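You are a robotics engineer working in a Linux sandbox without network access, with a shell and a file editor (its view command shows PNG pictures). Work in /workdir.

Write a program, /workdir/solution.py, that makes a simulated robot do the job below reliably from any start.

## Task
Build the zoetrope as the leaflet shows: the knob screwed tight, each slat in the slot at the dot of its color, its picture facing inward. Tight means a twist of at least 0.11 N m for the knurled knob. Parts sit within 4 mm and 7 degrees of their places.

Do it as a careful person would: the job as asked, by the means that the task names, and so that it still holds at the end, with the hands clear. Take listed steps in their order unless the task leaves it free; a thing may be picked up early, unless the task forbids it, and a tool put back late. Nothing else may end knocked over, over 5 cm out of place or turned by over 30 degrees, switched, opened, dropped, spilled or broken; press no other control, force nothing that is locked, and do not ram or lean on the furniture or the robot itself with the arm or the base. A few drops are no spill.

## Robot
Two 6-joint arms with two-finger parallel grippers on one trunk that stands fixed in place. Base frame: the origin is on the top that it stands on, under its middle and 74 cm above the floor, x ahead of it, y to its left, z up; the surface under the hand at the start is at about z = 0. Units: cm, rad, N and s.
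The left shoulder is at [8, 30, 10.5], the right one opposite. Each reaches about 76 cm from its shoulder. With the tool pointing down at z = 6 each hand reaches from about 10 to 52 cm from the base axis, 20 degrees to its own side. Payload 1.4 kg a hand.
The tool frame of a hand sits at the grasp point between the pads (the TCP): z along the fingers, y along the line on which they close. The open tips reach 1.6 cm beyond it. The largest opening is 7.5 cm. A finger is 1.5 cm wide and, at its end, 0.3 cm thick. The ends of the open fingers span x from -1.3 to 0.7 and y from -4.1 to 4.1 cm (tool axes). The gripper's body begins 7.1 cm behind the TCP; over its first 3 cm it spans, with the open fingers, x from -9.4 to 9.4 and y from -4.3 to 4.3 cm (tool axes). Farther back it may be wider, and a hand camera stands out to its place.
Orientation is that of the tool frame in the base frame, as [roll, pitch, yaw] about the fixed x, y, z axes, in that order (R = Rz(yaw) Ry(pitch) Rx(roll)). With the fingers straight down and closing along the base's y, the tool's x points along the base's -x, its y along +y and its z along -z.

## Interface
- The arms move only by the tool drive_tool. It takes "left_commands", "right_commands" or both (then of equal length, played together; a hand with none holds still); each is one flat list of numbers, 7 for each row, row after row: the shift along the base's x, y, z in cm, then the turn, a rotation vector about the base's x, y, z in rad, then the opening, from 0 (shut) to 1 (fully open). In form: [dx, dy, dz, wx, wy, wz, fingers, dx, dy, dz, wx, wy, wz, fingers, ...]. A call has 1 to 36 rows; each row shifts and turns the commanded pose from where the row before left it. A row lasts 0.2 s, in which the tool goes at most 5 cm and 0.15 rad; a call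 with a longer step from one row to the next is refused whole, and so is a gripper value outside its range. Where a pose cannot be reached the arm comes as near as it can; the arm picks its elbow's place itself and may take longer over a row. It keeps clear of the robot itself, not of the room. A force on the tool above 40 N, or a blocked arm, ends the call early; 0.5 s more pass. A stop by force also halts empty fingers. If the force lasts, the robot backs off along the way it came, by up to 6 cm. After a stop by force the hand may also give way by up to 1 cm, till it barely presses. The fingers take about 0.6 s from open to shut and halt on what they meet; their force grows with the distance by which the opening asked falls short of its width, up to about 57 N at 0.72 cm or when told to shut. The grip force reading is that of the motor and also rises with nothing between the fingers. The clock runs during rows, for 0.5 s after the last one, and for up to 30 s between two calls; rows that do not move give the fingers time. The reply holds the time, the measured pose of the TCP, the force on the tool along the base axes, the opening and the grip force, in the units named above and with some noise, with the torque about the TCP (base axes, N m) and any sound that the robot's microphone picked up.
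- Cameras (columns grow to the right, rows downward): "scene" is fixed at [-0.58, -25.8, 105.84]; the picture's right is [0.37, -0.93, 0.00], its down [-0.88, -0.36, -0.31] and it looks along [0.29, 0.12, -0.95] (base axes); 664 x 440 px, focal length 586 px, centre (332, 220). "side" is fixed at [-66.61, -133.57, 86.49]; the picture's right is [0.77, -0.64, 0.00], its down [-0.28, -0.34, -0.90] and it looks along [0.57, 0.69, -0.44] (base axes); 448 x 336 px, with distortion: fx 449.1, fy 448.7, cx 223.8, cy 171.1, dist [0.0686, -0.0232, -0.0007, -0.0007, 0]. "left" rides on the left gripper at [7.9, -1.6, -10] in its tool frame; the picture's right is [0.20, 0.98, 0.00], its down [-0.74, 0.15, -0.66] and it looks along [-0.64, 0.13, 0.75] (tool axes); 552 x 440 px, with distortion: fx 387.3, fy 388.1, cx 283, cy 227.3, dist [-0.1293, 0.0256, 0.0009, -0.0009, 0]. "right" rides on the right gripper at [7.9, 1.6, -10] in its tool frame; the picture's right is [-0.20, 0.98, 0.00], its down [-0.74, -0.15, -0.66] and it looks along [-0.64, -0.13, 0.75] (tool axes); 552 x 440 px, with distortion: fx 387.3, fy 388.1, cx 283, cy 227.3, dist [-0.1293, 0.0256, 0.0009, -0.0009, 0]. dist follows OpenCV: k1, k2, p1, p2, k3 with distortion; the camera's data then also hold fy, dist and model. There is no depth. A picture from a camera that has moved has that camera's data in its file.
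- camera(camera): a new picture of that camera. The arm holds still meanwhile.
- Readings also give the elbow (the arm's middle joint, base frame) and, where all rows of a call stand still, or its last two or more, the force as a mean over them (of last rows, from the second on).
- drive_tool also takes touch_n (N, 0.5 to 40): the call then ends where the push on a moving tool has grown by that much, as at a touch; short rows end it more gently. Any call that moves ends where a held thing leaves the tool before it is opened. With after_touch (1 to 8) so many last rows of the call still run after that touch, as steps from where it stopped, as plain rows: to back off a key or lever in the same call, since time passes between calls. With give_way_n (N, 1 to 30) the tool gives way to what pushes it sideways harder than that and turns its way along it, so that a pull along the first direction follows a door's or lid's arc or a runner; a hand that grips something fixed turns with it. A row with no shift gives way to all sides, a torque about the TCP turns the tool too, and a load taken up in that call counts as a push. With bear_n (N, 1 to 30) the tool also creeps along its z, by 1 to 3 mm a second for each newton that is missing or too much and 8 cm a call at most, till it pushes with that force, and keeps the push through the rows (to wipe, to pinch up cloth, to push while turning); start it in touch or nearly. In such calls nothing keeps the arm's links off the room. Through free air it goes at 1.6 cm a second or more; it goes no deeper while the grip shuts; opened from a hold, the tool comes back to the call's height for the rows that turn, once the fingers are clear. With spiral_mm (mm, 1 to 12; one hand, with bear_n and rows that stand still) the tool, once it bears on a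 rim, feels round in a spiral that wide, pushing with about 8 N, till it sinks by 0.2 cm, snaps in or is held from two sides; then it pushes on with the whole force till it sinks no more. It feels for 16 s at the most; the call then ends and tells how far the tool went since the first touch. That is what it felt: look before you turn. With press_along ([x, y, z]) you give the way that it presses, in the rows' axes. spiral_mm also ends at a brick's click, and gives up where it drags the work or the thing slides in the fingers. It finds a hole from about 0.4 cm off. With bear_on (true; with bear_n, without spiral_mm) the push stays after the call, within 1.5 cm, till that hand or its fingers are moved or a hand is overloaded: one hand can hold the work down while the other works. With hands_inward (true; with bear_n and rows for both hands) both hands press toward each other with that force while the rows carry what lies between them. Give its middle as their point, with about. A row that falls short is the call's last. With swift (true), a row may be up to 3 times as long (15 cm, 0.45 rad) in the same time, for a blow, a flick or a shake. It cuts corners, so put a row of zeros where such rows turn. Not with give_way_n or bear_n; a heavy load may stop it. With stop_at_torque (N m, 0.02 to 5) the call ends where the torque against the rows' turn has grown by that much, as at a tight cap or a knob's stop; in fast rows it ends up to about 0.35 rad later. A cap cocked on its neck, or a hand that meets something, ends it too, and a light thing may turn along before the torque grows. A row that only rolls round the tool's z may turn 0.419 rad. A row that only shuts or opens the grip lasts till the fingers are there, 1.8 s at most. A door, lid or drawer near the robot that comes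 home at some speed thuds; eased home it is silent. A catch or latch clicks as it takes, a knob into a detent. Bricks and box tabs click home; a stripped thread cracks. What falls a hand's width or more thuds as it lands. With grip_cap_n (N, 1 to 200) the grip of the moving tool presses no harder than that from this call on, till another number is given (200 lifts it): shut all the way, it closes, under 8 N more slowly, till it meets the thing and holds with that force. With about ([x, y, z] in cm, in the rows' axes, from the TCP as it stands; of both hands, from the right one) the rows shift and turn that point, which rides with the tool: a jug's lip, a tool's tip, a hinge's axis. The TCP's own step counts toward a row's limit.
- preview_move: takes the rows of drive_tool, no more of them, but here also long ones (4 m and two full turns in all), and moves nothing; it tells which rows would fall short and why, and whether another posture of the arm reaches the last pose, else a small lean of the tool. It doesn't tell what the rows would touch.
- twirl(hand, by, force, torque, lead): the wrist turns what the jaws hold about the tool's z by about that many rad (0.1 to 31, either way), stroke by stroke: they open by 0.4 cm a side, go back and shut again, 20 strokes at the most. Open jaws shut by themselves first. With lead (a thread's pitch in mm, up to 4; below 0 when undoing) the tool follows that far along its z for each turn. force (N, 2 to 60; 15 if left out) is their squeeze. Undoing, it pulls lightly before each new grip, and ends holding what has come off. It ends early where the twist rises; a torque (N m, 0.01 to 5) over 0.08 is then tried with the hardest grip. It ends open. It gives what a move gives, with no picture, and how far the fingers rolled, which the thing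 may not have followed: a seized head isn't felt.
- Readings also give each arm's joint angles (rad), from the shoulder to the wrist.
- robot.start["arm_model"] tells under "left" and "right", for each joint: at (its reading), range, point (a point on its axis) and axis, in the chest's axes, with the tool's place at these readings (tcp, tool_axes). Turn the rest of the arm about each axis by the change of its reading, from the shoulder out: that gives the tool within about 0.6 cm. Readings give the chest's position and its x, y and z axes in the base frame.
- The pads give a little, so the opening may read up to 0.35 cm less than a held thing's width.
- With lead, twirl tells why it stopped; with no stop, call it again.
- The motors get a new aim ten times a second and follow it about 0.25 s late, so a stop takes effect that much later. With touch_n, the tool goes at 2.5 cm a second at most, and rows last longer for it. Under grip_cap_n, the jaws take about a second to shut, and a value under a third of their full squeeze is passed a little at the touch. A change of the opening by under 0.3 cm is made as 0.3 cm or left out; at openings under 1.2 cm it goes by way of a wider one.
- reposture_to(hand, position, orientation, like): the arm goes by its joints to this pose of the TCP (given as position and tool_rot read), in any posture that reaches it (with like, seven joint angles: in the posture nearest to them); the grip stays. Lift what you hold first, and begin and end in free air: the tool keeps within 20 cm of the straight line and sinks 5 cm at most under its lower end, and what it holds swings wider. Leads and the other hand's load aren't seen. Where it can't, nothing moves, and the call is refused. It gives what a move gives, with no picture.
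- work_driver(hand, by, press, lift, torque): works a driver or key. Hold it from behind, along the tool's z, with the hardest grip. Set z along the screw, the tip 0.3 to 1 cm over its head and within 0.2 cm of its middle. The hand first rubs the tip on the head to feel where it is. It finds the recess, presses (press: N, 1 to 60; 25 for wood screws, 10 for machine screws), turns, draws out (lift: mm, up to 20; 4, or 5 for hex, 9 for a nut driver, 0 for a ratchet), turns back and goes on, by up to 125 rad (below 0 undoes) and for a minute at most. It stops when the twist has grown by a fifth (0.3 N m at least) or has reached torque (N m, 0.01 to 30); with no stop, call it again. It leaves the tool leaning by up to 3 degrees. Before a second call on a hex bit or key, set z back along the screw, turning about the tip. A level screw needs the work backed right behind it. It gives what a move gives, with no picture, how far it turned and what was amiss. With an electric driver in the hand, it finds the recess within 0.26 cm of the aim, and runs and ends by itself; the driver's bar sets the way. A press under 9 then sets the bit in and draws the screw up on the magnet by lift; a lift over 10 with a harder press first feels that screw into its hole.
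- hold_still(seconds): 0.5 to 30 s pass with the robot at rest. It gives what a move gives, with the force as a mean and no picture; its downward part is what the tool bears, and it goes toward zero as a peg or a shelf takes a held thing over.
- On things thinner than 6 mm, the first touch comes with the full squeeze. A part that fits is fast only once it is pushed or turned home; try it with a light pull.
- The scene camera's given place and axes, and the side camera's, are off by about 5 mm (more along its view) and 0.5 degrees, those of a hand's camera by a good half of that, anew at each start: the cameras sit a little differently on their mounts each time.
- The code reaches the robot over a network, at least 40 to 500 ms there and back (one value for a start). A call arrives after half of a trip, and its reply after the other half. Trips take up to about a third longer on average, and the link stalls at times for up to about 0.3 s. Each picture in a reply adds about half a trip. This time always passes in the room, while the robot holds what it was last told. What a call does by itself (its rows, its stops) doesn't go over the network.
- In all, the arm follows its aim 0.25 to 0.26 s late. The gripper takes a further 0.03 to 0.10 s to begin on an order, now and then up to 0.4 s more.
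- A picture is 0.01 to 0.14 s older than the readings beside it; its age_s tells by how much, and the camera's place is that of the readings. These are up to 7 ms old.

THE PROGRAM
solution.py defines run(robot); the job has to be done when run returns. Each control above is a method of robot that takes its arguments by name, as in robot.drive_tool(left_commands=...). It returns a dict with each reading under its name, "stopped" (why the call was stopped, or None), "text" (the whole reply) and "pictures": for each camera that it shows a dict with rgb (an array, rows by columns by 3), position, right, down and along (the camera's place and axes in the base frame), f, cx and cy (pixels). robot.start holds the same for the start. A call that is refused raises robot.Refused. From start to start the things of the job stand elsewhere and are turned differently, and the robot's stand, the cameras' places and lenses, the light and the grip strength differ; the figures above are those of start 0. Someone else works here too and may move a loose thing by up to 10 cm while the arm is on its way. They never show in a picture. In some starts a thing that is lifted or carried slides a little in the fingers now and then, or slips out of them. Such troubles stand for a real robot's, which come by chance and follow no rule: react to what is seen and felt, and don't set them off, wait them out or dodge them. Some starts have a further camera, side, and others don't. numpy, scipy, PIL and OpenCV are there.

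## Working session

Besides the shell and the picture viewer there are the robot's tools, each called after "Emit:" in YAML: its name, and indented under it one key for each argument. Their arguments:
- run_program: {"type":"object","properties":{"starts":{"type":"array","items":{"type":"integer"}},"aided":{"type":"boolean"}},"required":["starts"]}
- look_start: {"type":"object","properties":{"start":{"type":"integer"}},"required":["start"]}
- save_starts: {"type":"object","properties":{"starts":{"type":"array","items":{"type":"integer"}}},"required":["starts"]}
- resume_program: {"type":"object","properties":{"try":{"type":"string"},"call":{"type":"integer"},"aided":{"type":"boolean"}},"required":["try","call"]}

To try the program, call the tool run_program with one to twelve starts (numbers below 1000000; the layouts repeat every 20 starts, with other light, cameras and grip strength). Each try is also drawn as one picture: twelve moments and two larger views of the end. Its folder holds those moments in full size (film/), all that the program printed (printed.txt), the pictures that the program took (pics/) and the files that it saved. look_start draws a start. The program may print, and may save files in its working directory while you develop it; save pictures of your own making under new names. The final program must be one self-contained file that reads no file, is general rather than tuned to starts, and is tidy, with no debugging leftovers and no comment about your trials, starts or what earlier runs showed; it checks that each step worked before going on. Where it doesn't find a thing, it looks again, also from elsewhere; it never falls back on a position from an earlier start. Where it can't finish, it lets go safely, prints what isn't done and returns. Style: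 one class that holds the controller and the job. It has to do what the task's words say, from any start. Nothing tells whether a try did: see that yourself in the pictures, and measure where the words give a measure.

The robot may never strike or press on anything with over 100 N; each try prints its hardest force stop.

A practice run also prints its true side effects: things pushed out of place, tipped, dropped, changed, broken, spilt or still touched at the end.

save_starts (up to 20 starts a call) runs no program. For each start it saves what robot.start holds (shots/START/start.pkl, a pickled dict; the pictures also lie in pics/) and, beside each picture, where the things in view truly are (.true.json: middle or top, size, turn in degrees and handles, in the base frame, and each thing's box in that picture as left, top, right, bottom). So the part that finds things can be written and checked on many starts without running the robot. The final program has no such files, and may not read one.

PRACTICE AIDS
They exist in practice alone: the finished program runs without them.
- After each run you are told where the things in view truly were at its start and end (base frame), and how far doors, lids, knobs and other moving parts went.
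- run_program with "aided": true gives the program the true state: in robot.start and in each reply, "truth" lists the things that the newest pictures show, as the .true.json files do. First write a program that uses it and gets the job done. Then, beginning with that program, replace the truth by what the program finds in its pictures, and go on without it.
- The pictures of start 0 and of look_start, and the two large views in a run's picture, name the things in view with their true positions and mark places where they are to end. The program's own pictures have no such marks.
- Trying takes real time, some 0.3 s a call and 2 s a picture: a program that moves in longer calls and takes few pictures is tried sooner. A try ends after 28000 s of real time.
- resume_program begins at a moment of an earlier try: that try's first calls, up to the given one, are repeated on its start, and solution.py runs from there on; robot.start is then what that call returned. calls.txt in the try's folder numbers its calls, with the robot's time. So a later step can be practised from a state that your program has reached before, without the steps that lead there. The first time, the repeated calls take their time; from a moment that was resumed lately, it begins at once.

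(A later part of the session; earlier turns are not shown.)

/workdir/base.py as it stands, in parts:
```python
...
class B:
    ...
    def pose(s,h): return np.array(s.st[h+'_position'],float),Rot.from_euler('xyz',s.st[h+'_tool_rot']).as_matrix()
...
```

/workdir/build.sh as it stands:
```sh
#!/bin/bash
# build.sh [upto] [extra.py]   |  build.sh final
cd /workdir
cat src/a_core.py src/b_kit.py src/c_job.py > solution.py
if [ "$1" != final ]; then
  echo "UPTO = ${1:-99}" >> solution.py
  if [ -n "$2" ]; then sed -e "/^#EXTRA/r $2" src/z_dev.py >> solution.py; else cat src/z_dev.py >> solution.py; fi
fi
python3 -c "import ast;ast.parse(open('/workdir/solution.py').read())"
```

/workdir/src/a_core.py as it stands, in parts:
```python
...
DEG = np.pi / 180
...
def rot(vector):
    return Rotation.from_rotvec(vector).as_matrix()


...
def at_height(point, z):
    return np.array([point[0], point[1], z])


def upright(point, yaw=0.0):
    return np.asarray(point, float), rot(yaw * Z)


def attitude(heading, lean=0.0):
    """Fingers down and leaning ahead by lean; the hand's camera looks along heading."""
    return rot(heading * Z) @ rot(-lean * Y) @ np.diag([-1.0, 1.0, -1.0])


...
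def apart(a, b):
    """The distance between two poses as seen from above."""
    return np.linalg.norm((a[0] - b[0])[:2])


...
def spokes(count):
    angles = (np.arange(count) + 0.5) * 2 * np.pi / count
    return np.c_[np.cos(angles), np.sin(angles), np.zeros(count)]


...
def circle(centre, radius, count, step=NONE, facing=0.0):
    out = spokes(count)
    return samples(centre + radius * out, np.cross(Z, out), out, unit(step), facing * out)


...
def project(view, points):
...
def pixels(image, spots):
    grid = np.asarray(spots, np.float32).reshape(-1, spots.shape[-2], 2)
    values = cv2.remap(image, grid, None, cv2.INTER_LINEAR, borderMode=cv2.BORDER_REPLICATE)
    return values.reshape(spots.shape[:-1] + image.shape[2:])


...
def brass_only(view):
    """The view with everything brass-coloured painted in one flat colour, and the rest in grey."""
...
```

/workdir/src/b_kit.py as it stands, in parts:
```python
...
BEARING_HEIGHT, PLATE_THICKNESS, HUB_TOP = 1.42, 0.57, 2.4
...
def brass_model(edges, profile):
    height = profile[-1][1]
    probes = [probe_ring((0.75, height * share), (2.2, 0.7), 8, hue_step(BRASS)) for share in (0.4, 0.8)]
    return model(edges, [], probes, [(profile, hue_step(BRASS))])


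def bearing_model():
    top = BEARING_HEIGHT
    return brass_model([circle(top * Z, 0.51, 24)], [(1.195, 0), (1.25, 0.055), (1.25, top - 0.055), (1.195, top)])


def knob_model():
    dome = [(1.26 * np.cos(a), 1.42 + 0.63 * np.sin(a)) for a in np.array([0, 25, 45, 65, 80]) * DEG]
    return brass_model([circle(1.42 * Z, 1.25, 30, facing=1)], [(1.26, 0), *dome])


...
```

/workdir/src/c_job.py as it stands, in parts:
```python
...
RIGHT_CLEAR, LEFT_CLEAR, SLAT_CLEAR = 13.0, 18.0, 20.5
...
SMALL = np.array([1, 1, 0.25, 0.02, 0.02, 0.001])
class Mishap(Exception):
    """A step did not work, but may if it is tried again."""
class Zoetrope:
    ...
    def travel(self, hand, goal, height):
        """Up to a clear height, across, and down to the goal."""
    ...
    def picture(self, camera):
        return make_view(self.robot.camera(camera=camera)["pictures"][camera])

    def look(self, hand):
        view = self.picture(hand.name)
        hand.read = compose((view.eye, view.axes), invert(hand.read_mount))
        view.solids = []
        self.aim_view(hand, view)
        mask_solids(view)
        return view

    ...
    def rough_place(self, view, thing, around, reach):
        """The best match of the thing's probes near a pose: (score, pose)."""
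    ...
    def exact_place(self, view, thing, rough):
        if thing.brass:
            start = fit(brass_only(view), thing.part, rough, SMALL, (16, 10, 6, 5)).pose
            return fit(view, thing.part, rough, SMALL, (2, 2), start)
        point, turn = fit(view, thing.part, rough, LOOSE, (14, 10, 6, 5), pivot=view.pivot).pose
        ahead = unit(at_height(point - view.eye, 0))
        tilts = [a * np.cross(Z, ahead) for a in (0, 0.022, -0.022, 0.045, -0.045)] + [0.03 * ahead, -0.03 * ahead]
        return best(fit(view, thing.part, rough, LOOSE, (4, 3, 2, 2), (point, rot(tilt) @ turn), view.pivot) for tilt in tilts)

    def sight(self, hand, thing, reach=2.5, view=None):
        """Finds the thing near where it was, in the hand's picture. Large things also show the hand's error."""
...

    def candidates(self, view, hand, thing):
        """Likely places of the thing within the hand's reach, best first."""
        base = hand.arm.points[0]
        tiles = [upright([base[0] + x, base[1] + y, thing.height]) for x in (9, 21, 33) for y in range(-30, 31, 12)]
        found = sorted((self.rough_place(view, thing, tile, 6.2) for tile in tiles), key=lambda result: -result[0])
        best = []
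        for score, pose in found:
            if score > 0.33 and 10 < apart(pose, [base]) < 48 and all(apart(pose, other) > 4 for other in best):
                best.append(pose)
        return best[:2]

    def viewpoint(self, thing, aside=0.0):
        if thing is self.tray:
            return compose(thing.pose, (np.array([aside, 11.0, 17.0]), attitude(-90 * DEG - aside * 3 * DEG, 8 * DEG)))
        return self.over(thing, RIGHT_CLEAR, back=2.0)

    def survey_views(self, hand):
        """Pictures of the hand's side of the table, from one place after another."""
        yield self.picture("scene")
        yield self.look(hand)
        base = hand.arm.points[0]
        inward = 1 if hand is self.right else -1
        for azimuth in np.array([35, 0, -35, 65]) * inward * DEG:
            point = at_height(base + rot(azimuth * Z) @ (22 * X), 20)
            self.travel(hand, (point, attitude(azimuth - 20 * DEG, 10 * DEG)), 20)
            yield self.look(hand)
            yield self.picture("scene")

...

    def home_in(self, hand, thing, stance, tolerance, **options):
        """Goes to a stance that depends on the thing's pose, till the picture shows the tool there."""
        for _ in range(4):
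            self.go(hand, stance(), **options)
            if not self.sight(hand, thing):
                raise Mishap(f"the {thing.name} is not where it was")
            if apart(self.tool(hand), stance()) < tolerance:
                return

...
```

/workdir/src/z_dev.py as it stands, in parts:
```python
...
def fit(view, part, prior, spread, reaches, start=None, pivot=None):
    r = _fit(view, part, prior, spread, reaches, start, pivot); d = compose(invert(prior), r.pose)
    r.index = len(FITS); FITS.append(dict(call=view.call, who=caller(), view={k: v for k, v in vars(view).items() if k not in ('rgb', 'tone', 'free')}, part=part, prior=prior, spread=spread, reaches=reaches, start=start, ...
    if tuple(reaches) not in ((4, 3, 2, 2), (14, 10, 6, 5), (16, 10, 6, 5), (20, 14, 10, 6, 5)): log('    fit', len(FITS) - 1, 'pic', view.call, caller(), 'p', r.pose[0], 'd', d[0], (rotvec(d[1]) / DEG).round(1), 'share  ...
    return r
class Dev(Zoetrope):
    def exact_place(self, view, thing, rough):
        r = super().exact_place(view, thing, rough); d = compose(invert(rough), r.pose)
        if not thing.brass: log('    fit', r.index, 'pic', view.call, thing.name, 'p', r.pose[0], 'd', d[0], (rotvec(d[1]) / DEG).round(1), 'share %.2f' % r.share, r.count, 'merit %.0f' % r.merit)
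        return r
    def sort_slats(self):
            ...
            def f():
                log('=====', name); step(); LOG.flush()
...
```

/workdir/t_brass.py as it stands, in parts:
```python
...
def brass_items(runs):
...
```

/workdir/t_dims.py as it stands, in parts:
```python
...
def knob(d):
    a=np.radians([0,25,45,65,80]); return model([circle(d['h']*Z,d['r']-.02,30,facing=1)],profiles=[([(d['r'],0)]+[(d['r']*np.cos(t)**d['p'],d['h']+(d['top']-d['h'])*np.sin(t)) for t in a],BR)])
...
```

```bash
cd /workdir && cat runs/010_start1/log.txt | cut -c1-220; ls runs/010_start1 runs/010_start1/pics | head -60
```

```text
[0 t0] ===== finding the slats
[1 t3]  l travel<park<prepare 12 d [-9.77 16.24  5.23] p [30.02, 46.02, 19.08] F [0.3, -0.9, 0.2] o 7.49   
[2 t3]     fit 0 pic 2 calibrate<prepare<f p [ 0.17 -0.35 -0.49] d [ 0.17 -0.35 -0.49] [ 0. -0. -0.] share 1.00 62
[3 t7]  r travel<park<prepare 12 d [ -9.94 -16.22   5.92] p [29.91, -46.0, 18.97] F [2.4, -1.6, 1.0] o 7.49   
[4 t7]     fit 1 pic 4 calibrate<prepare<f p [-0.13 -0.35  0.45] d [-0.13 -0.35  0.45] [ 0.2 -0.  -0. ] share 0.98 60
[6 t14]  l travel<confirmed<find 22 d [  4.44 -25.82  -1.68] p [34.49, 20.18, 17.47] F [-0.6, -0.5, -0.6] o 7.49   
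[7 t14]     fit 3 pic 7 slat tray p [33.74  9.4   0.22] d [-0.72  0.2  -0.18] [ 0.2  1.1 -4.7] share 0.90 103 merit 92
[7 t14]   sight slat tray True [34.08  9.33  0.4 ] yaw -4.7 err [-0.2 -1.1  0. ] 0.15 tool [34.53 20.12 17.62]
[8 t16]  l travel<sort_slats<sort_slats 6 d [ 5.44 -0.25 -0.22] p [39.8, 19.95, 17.21] F [1.9, -0.6, 1.2] o 7.49   
[9 t16]     fit 11 pic 9 slat tray p [34.22  9.71  0.32] d [ 0.11  0.4  -0.08] [ 0.  -0.2  0.2] share 0.93 113 merit 100
[9 t16]   sight slat tray True [34.17  9.71  0.4 ] yaw -4.5 err [-0.2 -0.9  0. ] 0.21 tool [39.86 19.94 17.39]
[10 t19]  l travel<sort_slats<sort_slats 9 d [-11.81   1.28   0.01] p [28.11, 21.21, 17.17] F [1.1, -0.2, 2.0] o 7.49   
[11 t19]     fit 25 pic 11 slat tray p [33.91  8.98  0.48] d [-0.2  -0.75  0.08] [ 0.2  0.2 -0.2] share 0.93 106 merit 93
[11 t19]   sight slat tray True [33.97  8.93  0.4 ] yaw -4.7 err [-0.4 -1.1  0. ] 0.07 tool [28.11 21.18 17.21]
[11 t19] SORT True 
 [[0.   0.   0.   0.   0.   0.   0.   0.   0.   0.  ]
 [0.01 0.8  0.   0.13 0.01 1.15 0.07 0.42 0.   0.  ]
 [0.01 0.47 1.22 0.04 0.01 0.93 0.09 0.61 0.   0.62]
 [0.   0.62 0.   0.64 0.   1.52 0.04 0.15 0.01 0.  ]
 [0.   0.73 0.01 0.11 0.49 1.01 0.05 0.92 0.   0.07]
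 [0.01 0.63 0.   0.06 0.   1.55 0.11 0.24 0.   0.  ]
 [0.02 0.54 0.01 0.04 0.   1.31 1.19 0.21 0.02 0.  ]
 [0.01 0.55 0.02 0.05 0.02 1.18 0.12 1.23 0.   0.02]
 [0.09 0.48 0.01 0.16 0.   1.28 0.06 0.25 0.53 0.01]
 [0.   0.63 0.48 0.03 0.12 1.15 0.05 0.96 0.   1.09]]
[12 t24]  l travel<park<prepare 19 d [ 1.9  24.82  1.79] p [29.84, 45.96, 19.0] F [-0.5, -0.1, -1.1] o 7.49   
[12 t24] ===== placing the foot
[14 t28]  r travel<confirmed<find 11 d [ 9.5  19.16 -5.95] p [39.55, -26.82, 12.95] F [-1.1, -0.4, -0.5] o 7.49   
[15 t28]     fit 31 pic 15 foot p [ 41.8  -28.1   -0.13] d [ 0.69 -0.25 -0.13] [ 0.1 -1.8  0. ] share 0.78 169 merit 110
[15 t28]   sight foot True [ 41.38 -28.12   0.  ] yaw 0.0 err [-0.1  1.8  0. ] 0.19 tool [ 39.6  -26.9   13.16]
[16 t29]  r travel<confirmed<find 1 d [ 0.09 -0.16 -0.16] p [39.62, -27.0, 12.8] F [2.2, 0.6, 0.2] o 4.01   
[17 t29]     fit 39 pic 17 foot p [ 41.47 -28.19   0.04] d [ 0.09 -0.07  0.04] [-0.1 -0.2  0. ] share 0.86 183 merit 125
[17 t29]   sight foot True [ 41.42 -28.17   0.  ] yaw 0.0 err [-0.   2.1  0. ] 0.16 tool [ 39.67 -27.03  12.96]
[18 t31]  r home_in<pick<place_foot 1 d [ 1.75 -1.14 -1.26] p [41.43, -28.14, 11.53] F [3.5, 0.7, 0.7] o 4.01   
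[19 t31]     fit 45 pic 19 foot p [ 41.51 -28.12   0.03] d [0.09 0.06 0.03] [-0.2 -0.1  0. ] share 0.92 178 merit 123
[19 t31]   sight foot True [ 41.5  -28.09   0.  ] yaw 0.0 err [0.1 2.1 0. ] 0.13 tool [ 41.42 -28.21  11.64]
[20 t34]  r home_in<pick<place_foot 3 d [ 0.08  0.12 -5.64] p [41.49, -28.1, 6.1] F [-0.6, 0.3, 1.2] o 4.01 {'touch_n': 12}  
[21 t34]     fit 54 pic 21 foot p [ 41.5  -28.06  -0.  ] d [-0.    0.03 -0.  ] [ 0.1 -0.1 -0. ] share 0.87 167 merit 114
[21 t34]   sight foot True [ 41.49 -28.07   0.  ] yaw -0.0 err [0.  2.2 0. ] 0.13 tool [ 41.56 -28.16   6.25]
[22 t36]  r fingers<grasp<pick 3 d [0. 0. 0.] p [41.45, -28.06, 6.05] F [-0.1, 0.9, 2.3] o 0.77   
[23 t38]  r place_foot<f<<module> 4 d [0.  0.  1.8] p [42.09, -28.29, 7.11] F [-3.7, 0.7, -14.1] o 0.77   
[24 t44]  r place_foot<f<<module> 23 d [-22.09  15.72   0.24] p [19.86, -12.69, 7.45] F [-2.2, -0.2, -14.5] o 0.77   
[25 t45]  r place_foot<f<<module> 5 d [ 0.14  0.12 -1.6 ] p [19.92, -12.76, 6.34] F [-1.2, -3.7, 1.6] o 0.77   
[26 t47]  r fingers<place_foot<f 3 d [0. 0. 0.] p [19.63, -12.46, 6.44] F [-0.1, 0.2, 0.5] o 3.98   
[27 t48]  r rise<place_foot<f 3 d [0.   0.   6.43] p [19.67, -12.28, 12.74] F [0.7, 0.0, -1.2] o 3.98   
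[28 t51]  r travel<confirmed<find 11 d [-1.67 -1.03  0.13] p [17.86, -13.29, 12.96] F [0.0, -0.3, 0.5] o 3.98   
[29 t51]     fit 61 pic 29 foot p [ 19.39 -12.42   0.09] d [-0.53  0.34  0.09] [2.4 1.3 0. ] share 0.84 176 merit 133
[29 t51]   sight foot True [ 19.69 -12.97   0.  ] yaw 0.0 err [-2.4  0.9 -0. ] 0.03 tool [ 17.86 -13.26  12.99]
[29 t51] ===== mounting the bearing
[31 t58]  r travel<confirmed<find 19 d [ 20.35 -34.91   0.01] p [38.16, -48.17, 12.87] F [-2.6, 1.4, 0.3] o 3.98   
[32 t58]     fit 68 pic 32 disc p [ 39.52 -50.06   0.38] d [ 0.51 -0.06 -0.59] [-6.4  9.3 -0.5] share 0.25 112 merit 37
[32 t58]     fit 78 pic 32 disc p [ 39.13 -51.83   1.17] d [-0.08  0.07  0.2 ] [-3.6 -0.5  1.2] share 0.96 464 merit 344
[32 t58]   sight disc True [ 39.09 -51.07   0.97] yaw -4.8 err [ 1.3  1.1 -0. ] 0.03 tool [ 38.23 -48.32  12.93]
[34 t61]  r travel<confirmed<find 8 d [-13.08  -4.08   0.07] p [25.23, -52.17, 13.07] F [0.8, -1.2, 1.1] o 4.78   
[35 t61]     fit 83 pic 35 sight<sight<confirmed p [ 25.19 -55.32   0.41] d [-0.07 -0.92  0.01] [ 0.1 -0.1  0. ] share 0.57 37
[35 t61]     fit 85 pic 35 sight<sight<confirmed p [ 25.19 -56.12   0.67] d [0.28 0.38 0.27] [ 0.2  0.2 -0. ] share 0.82 53
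[35 t61]     fit 87 pic 35 sight<sight<confirmed p [ 25.16 -56.22   0.49] d [-0.03 -0.1   0.09] [ 0.3 -0.1 -0. ] share 0.88 52
[35 t61]   sight bearing False [ 25.26 -54.4    0.4 ] yaw 0.0 err [ 1.3  1.1 -0. ] 0.03 tool [ 25.26 -52.33  13.11]
[36 t63]  r travel<confirmed<find 6 d [-0.26  9.38 -0.11] p [24.87, -42.82, 12.87] F [1.2, -1.0, 0.7] o 4.78   
[37 t63]     fit 89 pic 37 sight<sight<confirmed p [ 25.74 -45.66   0.83] d [ 0.13 -0.81  0.43] [ 0.2 -0.1 -0. ] share 0.86 56
[37 t63]     fit 91 pic 37 sight<sight<confirmed p [ 25.76 -45.81   0.48] d [ 0.03 -0.15  0.08] [ 0.5  0.4 -0. ] share 0.93 54
[37 t63]   sight bearing False [ 25.61 -44.85   0.4 ] yaw 0.0 err [ 1.3  1.1 -0. ] 0.03 tool [ 24.93 -42.95  12.91]
[39 t66]  r travel<confirmed<find 7 d [ -0.05 -11.2    0.09] p [24.83, -54.04, 13.0] F [-1.2, 2.2, -1.0] o 4.78   
[40 t66]     fit 93 pic 40 sight<sight<confirmed p [ 25.18 -56.16   0.73] d [ 0.27 -0.01  0.33] [ 0.1  0.2 -0. ] share 0.71 46
[40 t66]     fit 95 pic 40 sight<sight<confirmed p [ 25.15 -56.25   0.54] d [-0.04 -0.08  0.14] [ 0.3 -0.1 -0. ] share 0.76 45
[40 t66]   sight bearing False [ 24.91 -56.15   0.4 ] yaw 0.0 err [ 1.3  1.1 -0. ] 0.03 tool [ 24.87 -54.25  13.01]
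[41 t69]  r travel<confirmed<find 7 d [ 0.19 10.27 -0.01] p [24.93, -43.82, 12.97] F [0.8, -0.9, 0.7] o 4.78   
[42 t69]     fit 97 pic 42 sight<sight<confirmed p [ 25.72 -45.83   0.72] d [0.11 0.07 0.32] [ 0.2  0.  -0. ] share 0.88 57
[42 t69]     fit 99 pic 42 sight<sight<confirmed p [ 25.73 -45.91   0.47] d [ 0.01 -0.09  0.07] [ 0.7  0.2 -0. ] share 0.93 54
[42 t69]   sight bearing False [ 25.61 -45.9    0.4 ] yaw 0.0 err [ 1.3  1.1 -0. ] 0.03 tool [ 24.99 -43.98  13.02]
[43 t74]  r travel<survey_views<find 20 d [-0.96 26.6   6.98] p [23.96, -17.16, 20.01] F [0.6, -0.3, 0.5] o 4.78   
[46 t80]  r travel<confirmed<find 20 d [  1.2  -35.27  -7.06] p [25.32, -52.43, 12.98] F [-1.0, 0.4, -0.1] o 4.78   
[47 t80]     fit 101 pic 47 sight<sight<confirmed p [ 25.22 -54.62   0.38] d [-0.04 -0.22 -0.02] [ 0.1 -0.   0. ] share 0.37 24
[47 t80]     fit 103 pic 47 sight<sight<confirmed p [ 25.14 -56.11   0.71] d [0.23 0.39 0.31] [ 0.2  0.1 -0. ] share 0.75 49
[47 t80]     fit 105 pic 47 sight<sight<confirmed p [ 25.12 -56.24   0.47] d [-0.02 -0.12  0.07] [ 0.1  0.1 -0. ] share 0.78 46
[47 t80]   sight bearing False [ 25.26 -54.4    0.4 ] yaw 0.0 err [ 1.3  1.1 -0. ] 0.03 tool [ 25.35 -52.61  13.02]
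[48 t82]  r travel<confirmed<find 7 d [-0.38 10.   -0.02] p [24.91, -42.52, 12.97] F [0.9, -0.7, -0.1] o 4.78   
[49 t82]     fit 107 pic 49 sight<sight<confirmed p [ 25.71 -45.66   0.78] d [ 0.1  -1.16  0.38] [ 0.2  0.2 -0. ] share 0.91 59
[49 t82]     fit 109 pic 49 sight<sight<confirmed p [ 25.73 -45.8    0.46] d [ 0.02 -0.13  0.06] [ 0.4  0.4 -0. ] share 0.90 52
[49 t82]   sight bearing True [ 25.71 -45.66   0.78] yaw 0.0 err [ 1.3  1.1 -0. ] 0.03 tool [ 24.97 -42.68  13.  ]
[50 t84]  r home_in<pick<mount_bearing 4 d [ 0.74 -2.99 -8.2 ] p [25.63, -45.48, 4.9] F [0.7, 1.8, 0.6] o 4.78   
[51 t84]     fit 111 pic 51 sight<sight<home_in p [ 25.69 -45.72   0.86] d [-0.02 -0.05  0.08] [-0.2  0.1 -0. ] share 0.97 63
[51 t84]     fit 113 pic 51 sight<sight<home_in p [ 25.72 -46.02   0.28] d [ 0.03 -0.31 -0.12] [1. 0. 0.] share 0.93 55
[51 t84]   sight bearing True [ 25.69 -45.72   0.86] yaw 0.0 err [ 1.3  1.1 -0. ] 0.03 tool [ 25.69 -45.63   4.94]
[52 t86]  r home_in<pick<mount_bearing 2 d [-0.   -0.08 -2.64] p [25.59, -45.55, 2.19] F [-2.1, 2.6, -0.4] o 4.78 {'touch_n': 12}  
[53 t86]     fit 115 pic 53 sight<sight<home_in p [ 25.63 -45.74   0.76] d [-0.06 -0.02 -0.1 ] [-0.  -0.1 -0. ] share 0.95 62
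[53 t86]     fit 117 pic 53 sight<sight<home_in p [ 25.66 -46.11   0.18] d [ 0.03 -0.37 -0.22] [0.9 0.2 0. ] share 0.78 45
[53 t86]   sight bearing True [ 25.63 -45.74   0.76] yaw 0.0 err [ 1.3  1.1 -0. ] 0.03 tool [ 25.64 -45.72   2.25]
[54 t88]  r fingers<grasp<pick 3 d [0. 0. 0.] p [25.62, -45.58, 2.19] F [-0.3, -0.3, -0.1] o 2.47   
[55 t90]  r rise<mount_bearing<f 2 d [0.   0.   2.78] p [25.66, -45.59, 4.86] F [0.1, -0.2, -0.9] o 2.47   
[56 t90]     fit 119 pic 56 held_pose<mount_bearing<f p [ 25.76 -45.79   3.35] d [ 0.02  0.13 -0.06] [-0.2 -0.1 -0. ] share 0.85 53
[57 t95]  r travel<line_up<mount_bearing 21 d [-6.07 32.76  7.35] p [19.6, -12.78, 12.24] F [0.3, 0.2, 0.3] o 2.5   
[58 t95]     fit 121 pic 58 held_pose<mount_bearing<f p [ 19.57 -12.72  10.77] d [-0.    0.05  0.05] [ 0.4 -0.1  0. ] share 0.87 55
[58 t95]     fit 129 pic 58 foot p [ 19.74 -12.97  -0.02] d [ 0.05  0.   -0.02] [-0.3  0.  -0. ] share 0.89 149 merit 104
[58 t95]   sight foot True [ 19.75 -12.91   0.  ] yaw 0.0 err [-2.1  0.9 -0. ] 0.05 tool [ 19.59 -12.75  12.26]
[59 t96]  r mount_bearing<f<<module> 1 d [ 0.16 -0.19 -1.19] p [19.75, -12.93, 11.01] F [0.1, 1.5, -0.6] o 2.5   
[60 t96]     fit 131 pic 60 held_pose<mount_bearing<f p [ 19.73 -12.9    9.61] d [-0.    0.01  0.01] [ 0.4 -0.1  0. ] share 0.81 51
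[60 t96]     fit 136 pic 60 foot p [ 19.8  -12.94   0.03] d [ 0.06 -0.03  0.03] [ 0.1 -0.1 -0. ] share 0.94 136 merit 102
[60 t96]   sight foot True [ 19.78 -12.97   0.  ] yaw 0.0 err [-2.2  1.  -0. ] 0.02 tool [ 19.76 -12.92  11.04]
[61 t100]  r lower<mount_bearing<f 14 d [ 0.    0.   -6.58] p [19.52, -12.95, 5.29] F [-1.3, -1.9, 0.1] o 2.5 {'touch_n': 8} ["stopped in row 14 (right hand): the force on the tool changed by as much as was asked; the co
[62 t118]  r lower<mount_bearing<f 2 d [0. 0. 0.] p [19.35, -13.2, 5.34] F [2.1, 5.0, 12.8] o 2.5 {'bear_n': 8, 'spiral_mm': 6} ['the right tool went since the first touch: [-0.02, -0.05, 0.05]'] 
[63 t119]  r lower<mount_bearing<f 2 d [ 0.    0.   -0.91] p [19.48, -12.96, 5.42] F [0.6, 0.0, 5.2] o 2.5 {'touch_n': 8} ["stopped in row 2 (right hand): the force on the tool changed by as much as was asked; the comman
[64 t136]  r lower<mount_bearing<f 2 d [0. 0. 0.] p [19.71, -13.3, 5.4] F [-2.4, 7.9, 11.6] o 2.5 {'bear_n': 8, 'spiral_mm': 6} ['the right tool went since the first touch: [0.05, -0.06, 0.05]'] 
[65 t137]  r lower<mount_bearing<f 2 d [ 0.    0.   -0.98] p [19.65, -13.15, 5.49] F [-1.5, 1.0, 2.4] o 2.5 {'touch_n': 8} ["stopped in row 2 (right hand): the force on the tool changed by as much as was asked; the comma
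[66 t155]  r lower<mount_bearing<f 2 d [0. 0. 0.] p [19.87, -13.32, 5.46] F [-2.1, 6.8, 13.0] o 2.52 {'bear_n': 8, 'spiral_mm': 6} ['the right tool went since the first touch: [0.08, -0.03, 0.06]'] 
[66 t155] Traceback (most recent call last):
  File "solution.py", line 1194, in run
    job = Dev(Spy(robot)); job.run()
                           ~~~~~~~^^
  File "solution.py", line 1127, in run
    step()
    ~~~~^^
  File "solution.py", line 1187, in f
    log('=====', name); step(); LOG.flush()
                        ~~~~^^
  File "solution.py", line 921, in mount_bearing
    self.lower(grip, foot, COLLAR_TOP, 2.5)
    ~~~~~~~~~~^^^^^^^^^^^^^^^^^^^^^^^^^^^^^
  File "solution.py", line 901, in lower
    raise Mishap("a part doesn't go onto the spindle")
<run_path>.Mishap: a part doesn't go onto the spindle

runs/010_start1:
calls.txt
film
film.png
fits.pkl
log.txt
pics
printed.txt
solution.py

runs/010_start1/pics:
000_left.json
000_left.png
000_right.json
000_right.png
000_scene.json
000_scene.png
000_side.json
000_side.png
002_left.json
002_left.png
005_right.json
005_right.png
006_scene.json
006_scene.png
009_left.json
009_left.png
011_left.json
011_left.png
014_left.json
014_left.png
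017_scene.json
017_scene.png
019_right.json
019_right.png
022_right.json
022_right.png
024_right.json
024_right.png
027_right.json
027_right.png
037_right.json
037_right.png
038_scene.json
038_scene.png
041_right.json
041_right.png
042_scene.json
042_scene.png
044_right.json
044_right.png
046_right.json
046_right.png
048_right.json
048_right.png
050_right.json
050_right.png
053_right.json
053_right.png
056_right.json
```

```bash
cd /workdir && python3 - <<'E'
import re
p='src/b_kit.py'; s=open(p).read()
s=s.replace('''    top = BEARING_HEIGHT
    return brass_model([circle(top * Z, 0.51, 24)], [(1.195, 0), (1.25, 0.055), (1.25, top - 0.055), (1.195, top)])''','''    top = 1.47
    return brass_model([circle(top * Z, 0.525, 24)], [(1.23, 0), (1.285, 0.055), (1.285, top - 0.055), (1.23, top)])''')
s=s.replace('''    dome = [(1.26 * np.cos(a), 1.42 + 0.63 * np.sin(a)) for a in np.array([0, 25, 45, 65, 80]) * DEG]
    return brass_model([circle(1.42 * Z, 1.25, 30, facing=1)], [(1.26, 0), *dome])''','''    dome = [(1.31 * np.cos(a), 1.33 + 0.7 * np.sin(a)) for a in np.array([0, 25, 45, 65, 80]) * DEG]
    return brass_model([circle(1.33 * Z, 1.3, 30, facing=1)], [(1.31, 0), *dome])''')
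open(p,'w').write(s)
E
cat > t_hole.py <<'E'
from t_brass import *
I=brass_items([f'010_start{s}' for s in(0,1,2,4)]+['009'])
B=bearing_model()
for r,i,n,v,prior,p in I:
    out=[]
    for part in (B,knob_model()):
        st=fit(brass_only(v),part,prior,SMALL,(16,10,6,5)).pose; f=fit(v,part,prior,SMALL,(2,2),st)
        top=f.pose[0]+1.47*Z
        lv=[np.median(pixels(v.tone,project(v,top+rad*spokes(12))).mean(1)) for rad in (.25,.9)]
        out+=['%.2f z%.2f hole %.2f |'%(f.share,f.pose[0][2],lv[0]-lv[1])]
    print(r,i,n[:5],round(v.pivot[2]),*out)
E
python3 t_hole.py
```

```text
010_start0 91 knurl 13 0.85 z0.56 hole -0.00 | 0.98 z0.37 hole -0.01 |
010_start0 95 knurl 13 0.81 z0.53 hole 0.04 | 0.91 z0.36 hole 0.04 |
010_start0 103 brass 13 0.93 z0.47 hole -0.32 | 0.95 z0.31 hole -0.33 |
010_start0 107 knurl 13 0.84 z0.54 hole 0.02 | 0.97 z0.43 hole 0.01 |
010_start0 111 knurl 5 0.79 z0.65 hole -0.10 | 0.95 z0.51 hole -0.15 |
010_start1 85 knurl 13 0.82 z0.45 hole 0.03 | 0.95 z0.31 hole 0.01 |
010_start1 89 brass 13 0.85 z0.47 hole -0.59 | 0.93 z0.34 hole -0.59 |
010_start1 93 knurl 13 0.79 z0.51 hole 0.09 | 0.98 z0.42 hole 0.06 |
010_start1 97 brass 13 0.91 z0.43 hole -0.57 | 0.96 z0.36 hole -0.56 |
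010_start1 103 knurl 13 0.81 z0.48 hole 0.10 | 0.93 z0.35 hole 0.09 |
010_start1 107 brass 13 0.85 z0.47 hole -0.61 | 0.91 z0.32 hole -0.60 |
010_start1 111 brass 5 0.94 z0.44 hole -0.13 | 0.79 z0.11 hole -0.13 |
010_start1 115 brass 2 0.93 z0.39 hole 0.40 | 0.89 z0.15 hole 0.40 |
010_start2 83 brass 13 0.87 z0.53 hole -0.58 | 0.84 z0.26 hole -0.57 |
010_start2 87 knurl 13 0.78 z0.38 hole 0.07 | 0.95 z0.31 hole 0.07 |
010_start2 95 knurl 13 0.78 z0.43 hole 0.08 | 0.96 z0.36 hole 0.06 |
010_start2 99 brass 13 0.88 z0.49 hole -0.63 | 0.89 z0.23 hole -0.61 |
010_start2 103 brass 13 0.90 z0.51 hole -0.73 | 0.93 z0.37 hole -0.72 |
010_start2 107 knurl 13 0.85 z0.41 hole 0.09 | 0.97 z0.34 hole 0.08 |
010_start2 111 knurl 5 0.75 z0.63 hole -0.06 | 0.89 z0.54 hole -0.13 |
010_start4 91 knurl 13 0.73 z0.56 hole 0.14 | 0.95 z0.37 hole 0.11 |
010_start4 95 knurl 13 0.82 z0.49 hole 0.13 | 0.95 z0.38 hole 0.13 |
010_start4 103 brass 13 0.87 z0.53 hole -0.39 | 0.95 z0.44 hole -0.37 |
010_start4 107 knurl 13 0.79 z0.53 hole 0.15 | 0.88 z0.42 hole 0.13 |
010_start4 111 knurl 13 0.84 z0.49 hole 0.17 | 0.91 z0.39 hole 0.16 |
010_start4 115 brass 13 0.87 z0.52 hole -0.43 | 0.93 z0.41 hole -0.42 |
010_start4 119 knurl 13 0.75 z0.45 hole 0.18 | 0.95 z0.36 hole 0.17 |
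010_start4 123 brass 13 0.87 z0.53 hole -0.45 | 0.86 z0.41 hole -0.44 |
010_start4 127 brass 13 0.93 z0.52 hole -0.43 | 0.93 z0.37 hole -0.41 |
010_start4 131 knurl 13 0.81 z0.55 hole 0.17 | 0.95 z0.39 hole 0.13 |
009 24 knurl 13 0.87 z0.43 hole 0.05 | 0.98 z0.29 hole 0.02 |
009 26 knurl 5 0.76 z0.62 hole -0.07 | 0.90 z0.52 hole -0.16 |
009 28 knurl 2 0.75 z0.67 hole 0.01 | 0.91 z0.43 hole 0.02 |
```

```bash
cd /workdir && python3 - <<'E'
p='src/c_job.py'; s=open(p).read()
s=s.replace('''        if thing.brass:
            twin = self.knob if thing is self.bearing else self.bearing
            if self.exact_place(view, twin, upright(at_height(point, thing.height))).share > found.share:
                return False
        else:
''','''        if not thing.brass:
''')
old=s[s.index('    def candidates(self'):s.index('    def viewpoint(self')]
new='''    def candidates(self, views, hand, thing):
        """Likely places of the thing within the hand's reach, best first."""
        base = hand.arm.points[0]
        tiles = [upright([base[0] + x, base[1] + y, thing.height]) for x in (9, 21, 33) for y in range(-30, 31, 12)]
        found = [self.rough_place(view, thing, tile, 6.2) for view in views for tile in tiles]
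        return [pose for score, pose in sorted(found, key=lambda result: -result[0])
                if score > 0.33 and 10 < apart(pose, [base]) < 48]

'''
s=s.replace(old,new)
old=s[s.index('    def survey_views(self'):s.index('    def home_in(self')]
new='''    def surveys(self, hand):
        """Pictures of the hand's side of the table, from one place after another."""
        base = hand.arm.points[0]
        inward = 1 if hand is self.right else -1
        yield self.look(hand), self.picture("scene")
        for azimuth in np.array([35, 0, -35, 65]) * inward * DEG:
            point = at_height(base + rot(azimuth * Z) @ (22 * X), 20)
            self.travel(hand, (point, attitude(azimuth - 20 * DEG, 10 * DEG)), 20)
            yield self.look(hand), self.picture("scene")

    def confirm(self, hand, thing):
        """Goes to see whether the thing is where it is thought to be."""
        hand.error = thing.errors.get(hand.name, hand.error)
        self.travel(hand, self.viewpoint(thing), RIGHT_CLEAR if hand is self.right else LEFT_CLEAR)
        view = self.look(hand)
        if not self.sight(hand, thing, 3.5, view):
            return False
        if thing is self.bearing and not shows_hole(view, thing.pose):
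            self.knob.pose, self.knob.errors = thing.pose, dict(thing.errors)
            return False
        return True

    def find(self, hand, thing):
        """Brings the hand to where its camera sees the thing, searching for it if need be."""
        if thing.pose is not None and self.confirm(hand, thing):
            return
        tried = []
        for views in self.surveys(hand):
            enough = len(tried) + 3
            for pose in self.candidates(views, hand, thing):
                if len(tried) < enough and all(apart(pose, other) > 3 for other in tried):
                    thing.pose = pose
                    if self.confirm(hand, thing):
                        return
                    tried.append(pose)
        raise Mishap(f"the {thing.name} was not found")

'''
s=s.replace(old,new)
open(p,'w').write(s)
p='src/b_kit.py'; s=open(p).read()
s=s.replace('''def knob_model():''','''def shows_hole(view, pose):
    """Tells the bearing from the knob."""
    middle, ring = (np.median(pixels(view.tone, project(view, pose[0] + BEARING_HEIGHT * Z + radius * spokes(12))).mean(1))
                    for radius in (0.25, 0.9))
    return middle < ring - 0.16


def knob_model():''')
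open(p,'w').write(s)
E
./build.sh 6
```

```text
(no output)
```

Emit:
run_program:
  starts: [1,2,4]
  aided: true

```text
start 1: the program ran to its end; ended at 342 s after 111 calls; force stops 0; side effects: none; picture: runs/011_start1/film.png
truly, at the start (base frame, cm): zoetrope foot middle [41.3, -28.0, 4.6], turned 85.0 degrees; brass bearing middle [25.7, -44.9, 1.1], turned 88.0 degrees; slotted disc middle [39.1, -50.3, 1.9], turned -92.0 degrees; red slat middle [31.4, 9.5, 5.4], turned -90.0 degrees; orange slat middle [44.6, 16.5, 5.4], turned -90.0 degrees; yellow slat middle [24.8, 16.5, 5.4], turned -90.0 degrees; green slat middle [38.0, 9.5, 5.4], turned -90.0 degrees; teal slat middle [24.8, 2.5, 5.4], turned -90.0 degrees; blue slat middle [44.6, 2.5, 5.4], turned -90.0 degrees; purple slat middle [31.4, 2.5, 5.4], turned -90.0 degrees; pink slat middle [24.8, 9.5, 5.4], turned -90.0 degrees; brown slat middle [38.0, 16.5, 5.4], turned -90.0 degrees; white slat middle [31.4, 16.5, 5.4], turned -90.0 degrees; knurled knob middle [25.4, -54.9, 1.5], turned 88.0 degrees; red audio plug middle [39.1, 30.4, 1.1], turned 90.0 degrees; green audio plug middle [39.1, 26.0, 1.1], turned 90.0 degrees
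truly, at the end (base frame, cm): zoetrope foot middle [20.1, -13.6, 4.6], turned 84.0 degrees; brass bearing middle [20.1, -13.6, 4.2], turned 179.0 degrees; slotted disc middle [20.1, -13.6, 6.4], turned -1.0 degrees; red slat middle [31.4, 9.5, 5.4], turned -90.0 degrees; orange slat middle [44.6, 16.5, 5.4], turned -90.0 degrees; yellow slat middle [24.8, 16.5, 5.4], turned -90.0 degrees; green slat middle [38.0, 9.5, 5.4], turned -90.0 degrees; teal slat middle [24.8, 2.5, 5.4], turned -90.0 degrees; blue slat middle [44.6, 2.5, 5.4], turned -90.0 degrees; purple slat middle [31.4, 2.5, 5.4], turned -90.0 degrees; pink slat middle [24.8, 9.5, 5.4], turned -90.0 degrees; brown slat middle [38.0, 16.5, 5.4], turned -90.0 degrees; white slat middle [31.4, 16.5, 5.4], turned -90.0 degrees; knurled knob middle [20.1, -13.6, 9.1], turned -168.0 degrees; yellow audio lead middle [31.1, 40.6, 0.6]; zoetrope tray middle [35.3, -50.1, 0.6], turned -91.0 degrees

start 2: the program ran to its end; ended at 309 s after 107 calls; force stops 0; side effects: none; picture: runs/011_start2/film.png
truly, at the start (base frame, cm): zoetrope foot middle [35.3, -14.6, 4.6], turned 22.0 degrees; brass bearing middle [25.0, -43.6, 1.1], turned 94.0 degrees; slotted disc middle [38.8, -47.7, 1.9], turned -86.0 degrees; red slat middle [31.4, 9.6, 5.4], turned -94.0 degrees; orange slat middle [45.0, 15.7, 5.4], turned -94.0 degrees; yellow slat middle [25.3, 17.0, 5.4], turned -94.0 degrees; green slat middle [38.0, 9.2, 5.4], turned -94.0 degrees; teal slat middle [24.3, 3.1, 5.4], turned -94.0 degrees; blue slat middle [44.1, 1.7, 5.4], turned -94.0 degrees; purple slat middle [30.9, 2.6, 5.4], turned -94.0 degrees; pink slat middle [24.8, 10.1, 5.4], turned -94.0 degrees;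 brown slat middle [38.5, 16.1, 5.4], turned -94.0 degrees; white slat middle [31.9, 16.6, 5.4], turned -94.0 degrees; knurled knob middle [25.6, -53.6, 1.5], turned 94.0 degrees; red audio plug middle [39.1, 30.4, 1.1], turned 90.0 degrees; green audio plug middle [39.1, 26.0, 1.1], turned 90.0 degrees
truly, at the end (base frame, cm): zoetrope foot middle [20.3, -12.5, 4.6], turned 23.0 degrees; brass bearing middle [20.3, -12.5, 4.2], turned -179.0 degrees; slotted disc middle [20.3, -12.5, 6.4], turned -6.0 degrees; red slat middle [31.4, 9.6, 5.4], turned -94.0 degrees; orange slat middle [45.0, 15.7, 5.4], turned -94.0 degrees; yellow slat middle [25.3, 17.0, 5.4], turned -94.0 degrees; green slat middle [38.0, 9.2, 5.4], turned -94.0 degrees; teal slat middle [24.3, 3.1, 5.4], turned -94.0 degrees; blue slat middle [44.1, 1.7, 5.4], turned -94.0 degrees; purple slat middle [30.9, 2.6, 5.4], turned -94.0 degrees; pink slat middle [24.8, 10.1, 5.4], turned -94.0 degrees; brown slat middle [38.5, 16.1, 5.4], turned -94.0 degrees; white slat middle [31.9, 16.6, 5.4], turned -94.0 degrees; knurled knob middle [20.3, -12.5, 9.1], turned -163.0 degrees; yellow audio lead middle [31.1, 40.6, 0.6]; zoetrope tray middle [34.8, -47.9, 0.6], turned -86.0 degrees

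start 4: the program ran to its end; ended at 331 s after 117 calls; force stops 0; side effects: none; picture: runs/011_start4/film.png
truly, at the start (base frame, cm): zoetrope foot middle [23.9, -9.3, 4.6], turned 8.0 degrees; brass bearing middle [20.0, -35.6, 1.1], turned 79.0 degrees; slotted disc middle [32.2, -43.2, 1.9], turned -101.0 degrees; red slat middle [25.1, 15.3, 5.4], turned -90.0 degrees; orange slat middle [38.3, 22.3, 5.4], turned -90.0 degrees; yellow slat middle [18.5, 22.3, 5.4], turned -90.0 degrees; green slat middle [31.7, 15.3, 5.4], turned -90.0 degrees; teal slat middle [18.5, 8.3, 5.4], turned -90.0 degrees; blue slat middle [38.3, 8.3, 5.4], turned -90.0 degrees; purple slat middle [25.1, 8.3, 5.4], turned -90.0 degrees; pink slat middle [18.5, 15.3, 5.4], turned -90.0 degrees; brown slat middle [31.7, 22.3, 5.4], turned -90.0 degrees; white slat middle [25.1, 22.3, 5.4], turned -90.0 degrees; knurled knob middle [18.0, -45.4, 1.5], turned 79.0 degrees; green audio plug middle [39.1, 33.4, 1.1], turned 90.0 degrees; green audio plug middle [34.1, 31.0, 1.1], turned 90.0 degrees
truly, at the end (base frame, cm): zoetrope foot middle [20.6, -7.3, 4.6], turned 8.0 degrees; brass bearing middle [20.6, -7.4, 4.2], turned 159.0 degrees; slotted disc middle [20.6, -7.4, 6.4], turned -6.0 degrees; red slat middle [25.1, 15.3, 5.4], turned -90.0 degrees; orange slat middle [38.3, 22.3, 5.4], turned -90.0 degrees; yellow slat middle [18.5, 22.3, 5.4], turned -90.0 degrees; green slat middle [31.7, 15.3, 5.4], turned -90.0 degrees; teal slat middle [18.5, 8.3, 5.4], turned -90.0 degrees; blue slat middle [38.3, 8.3, 5.4], turned -90.0 degrees; purple slat middle [25.1, 8.3, 5.4], turned -90.0 degrees; pink slat middle [18.5, 15.3, 5.4], turned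 -90.0 degrees; brown slat middle [31.7, 22.3, 5.4], turned -90.0 degrees; white slat middle [25.1, 22.3, 5.4], turned -90.0 degrees; knurled knob middle [20.6, -7.3, 9.1], turned -155.0 degrees; yellow audio plug middle [34.1, 44.2, 1.1], turned 90.0 degrees; yellow audio lead middle [26.1, 45.6, 0.6]
```

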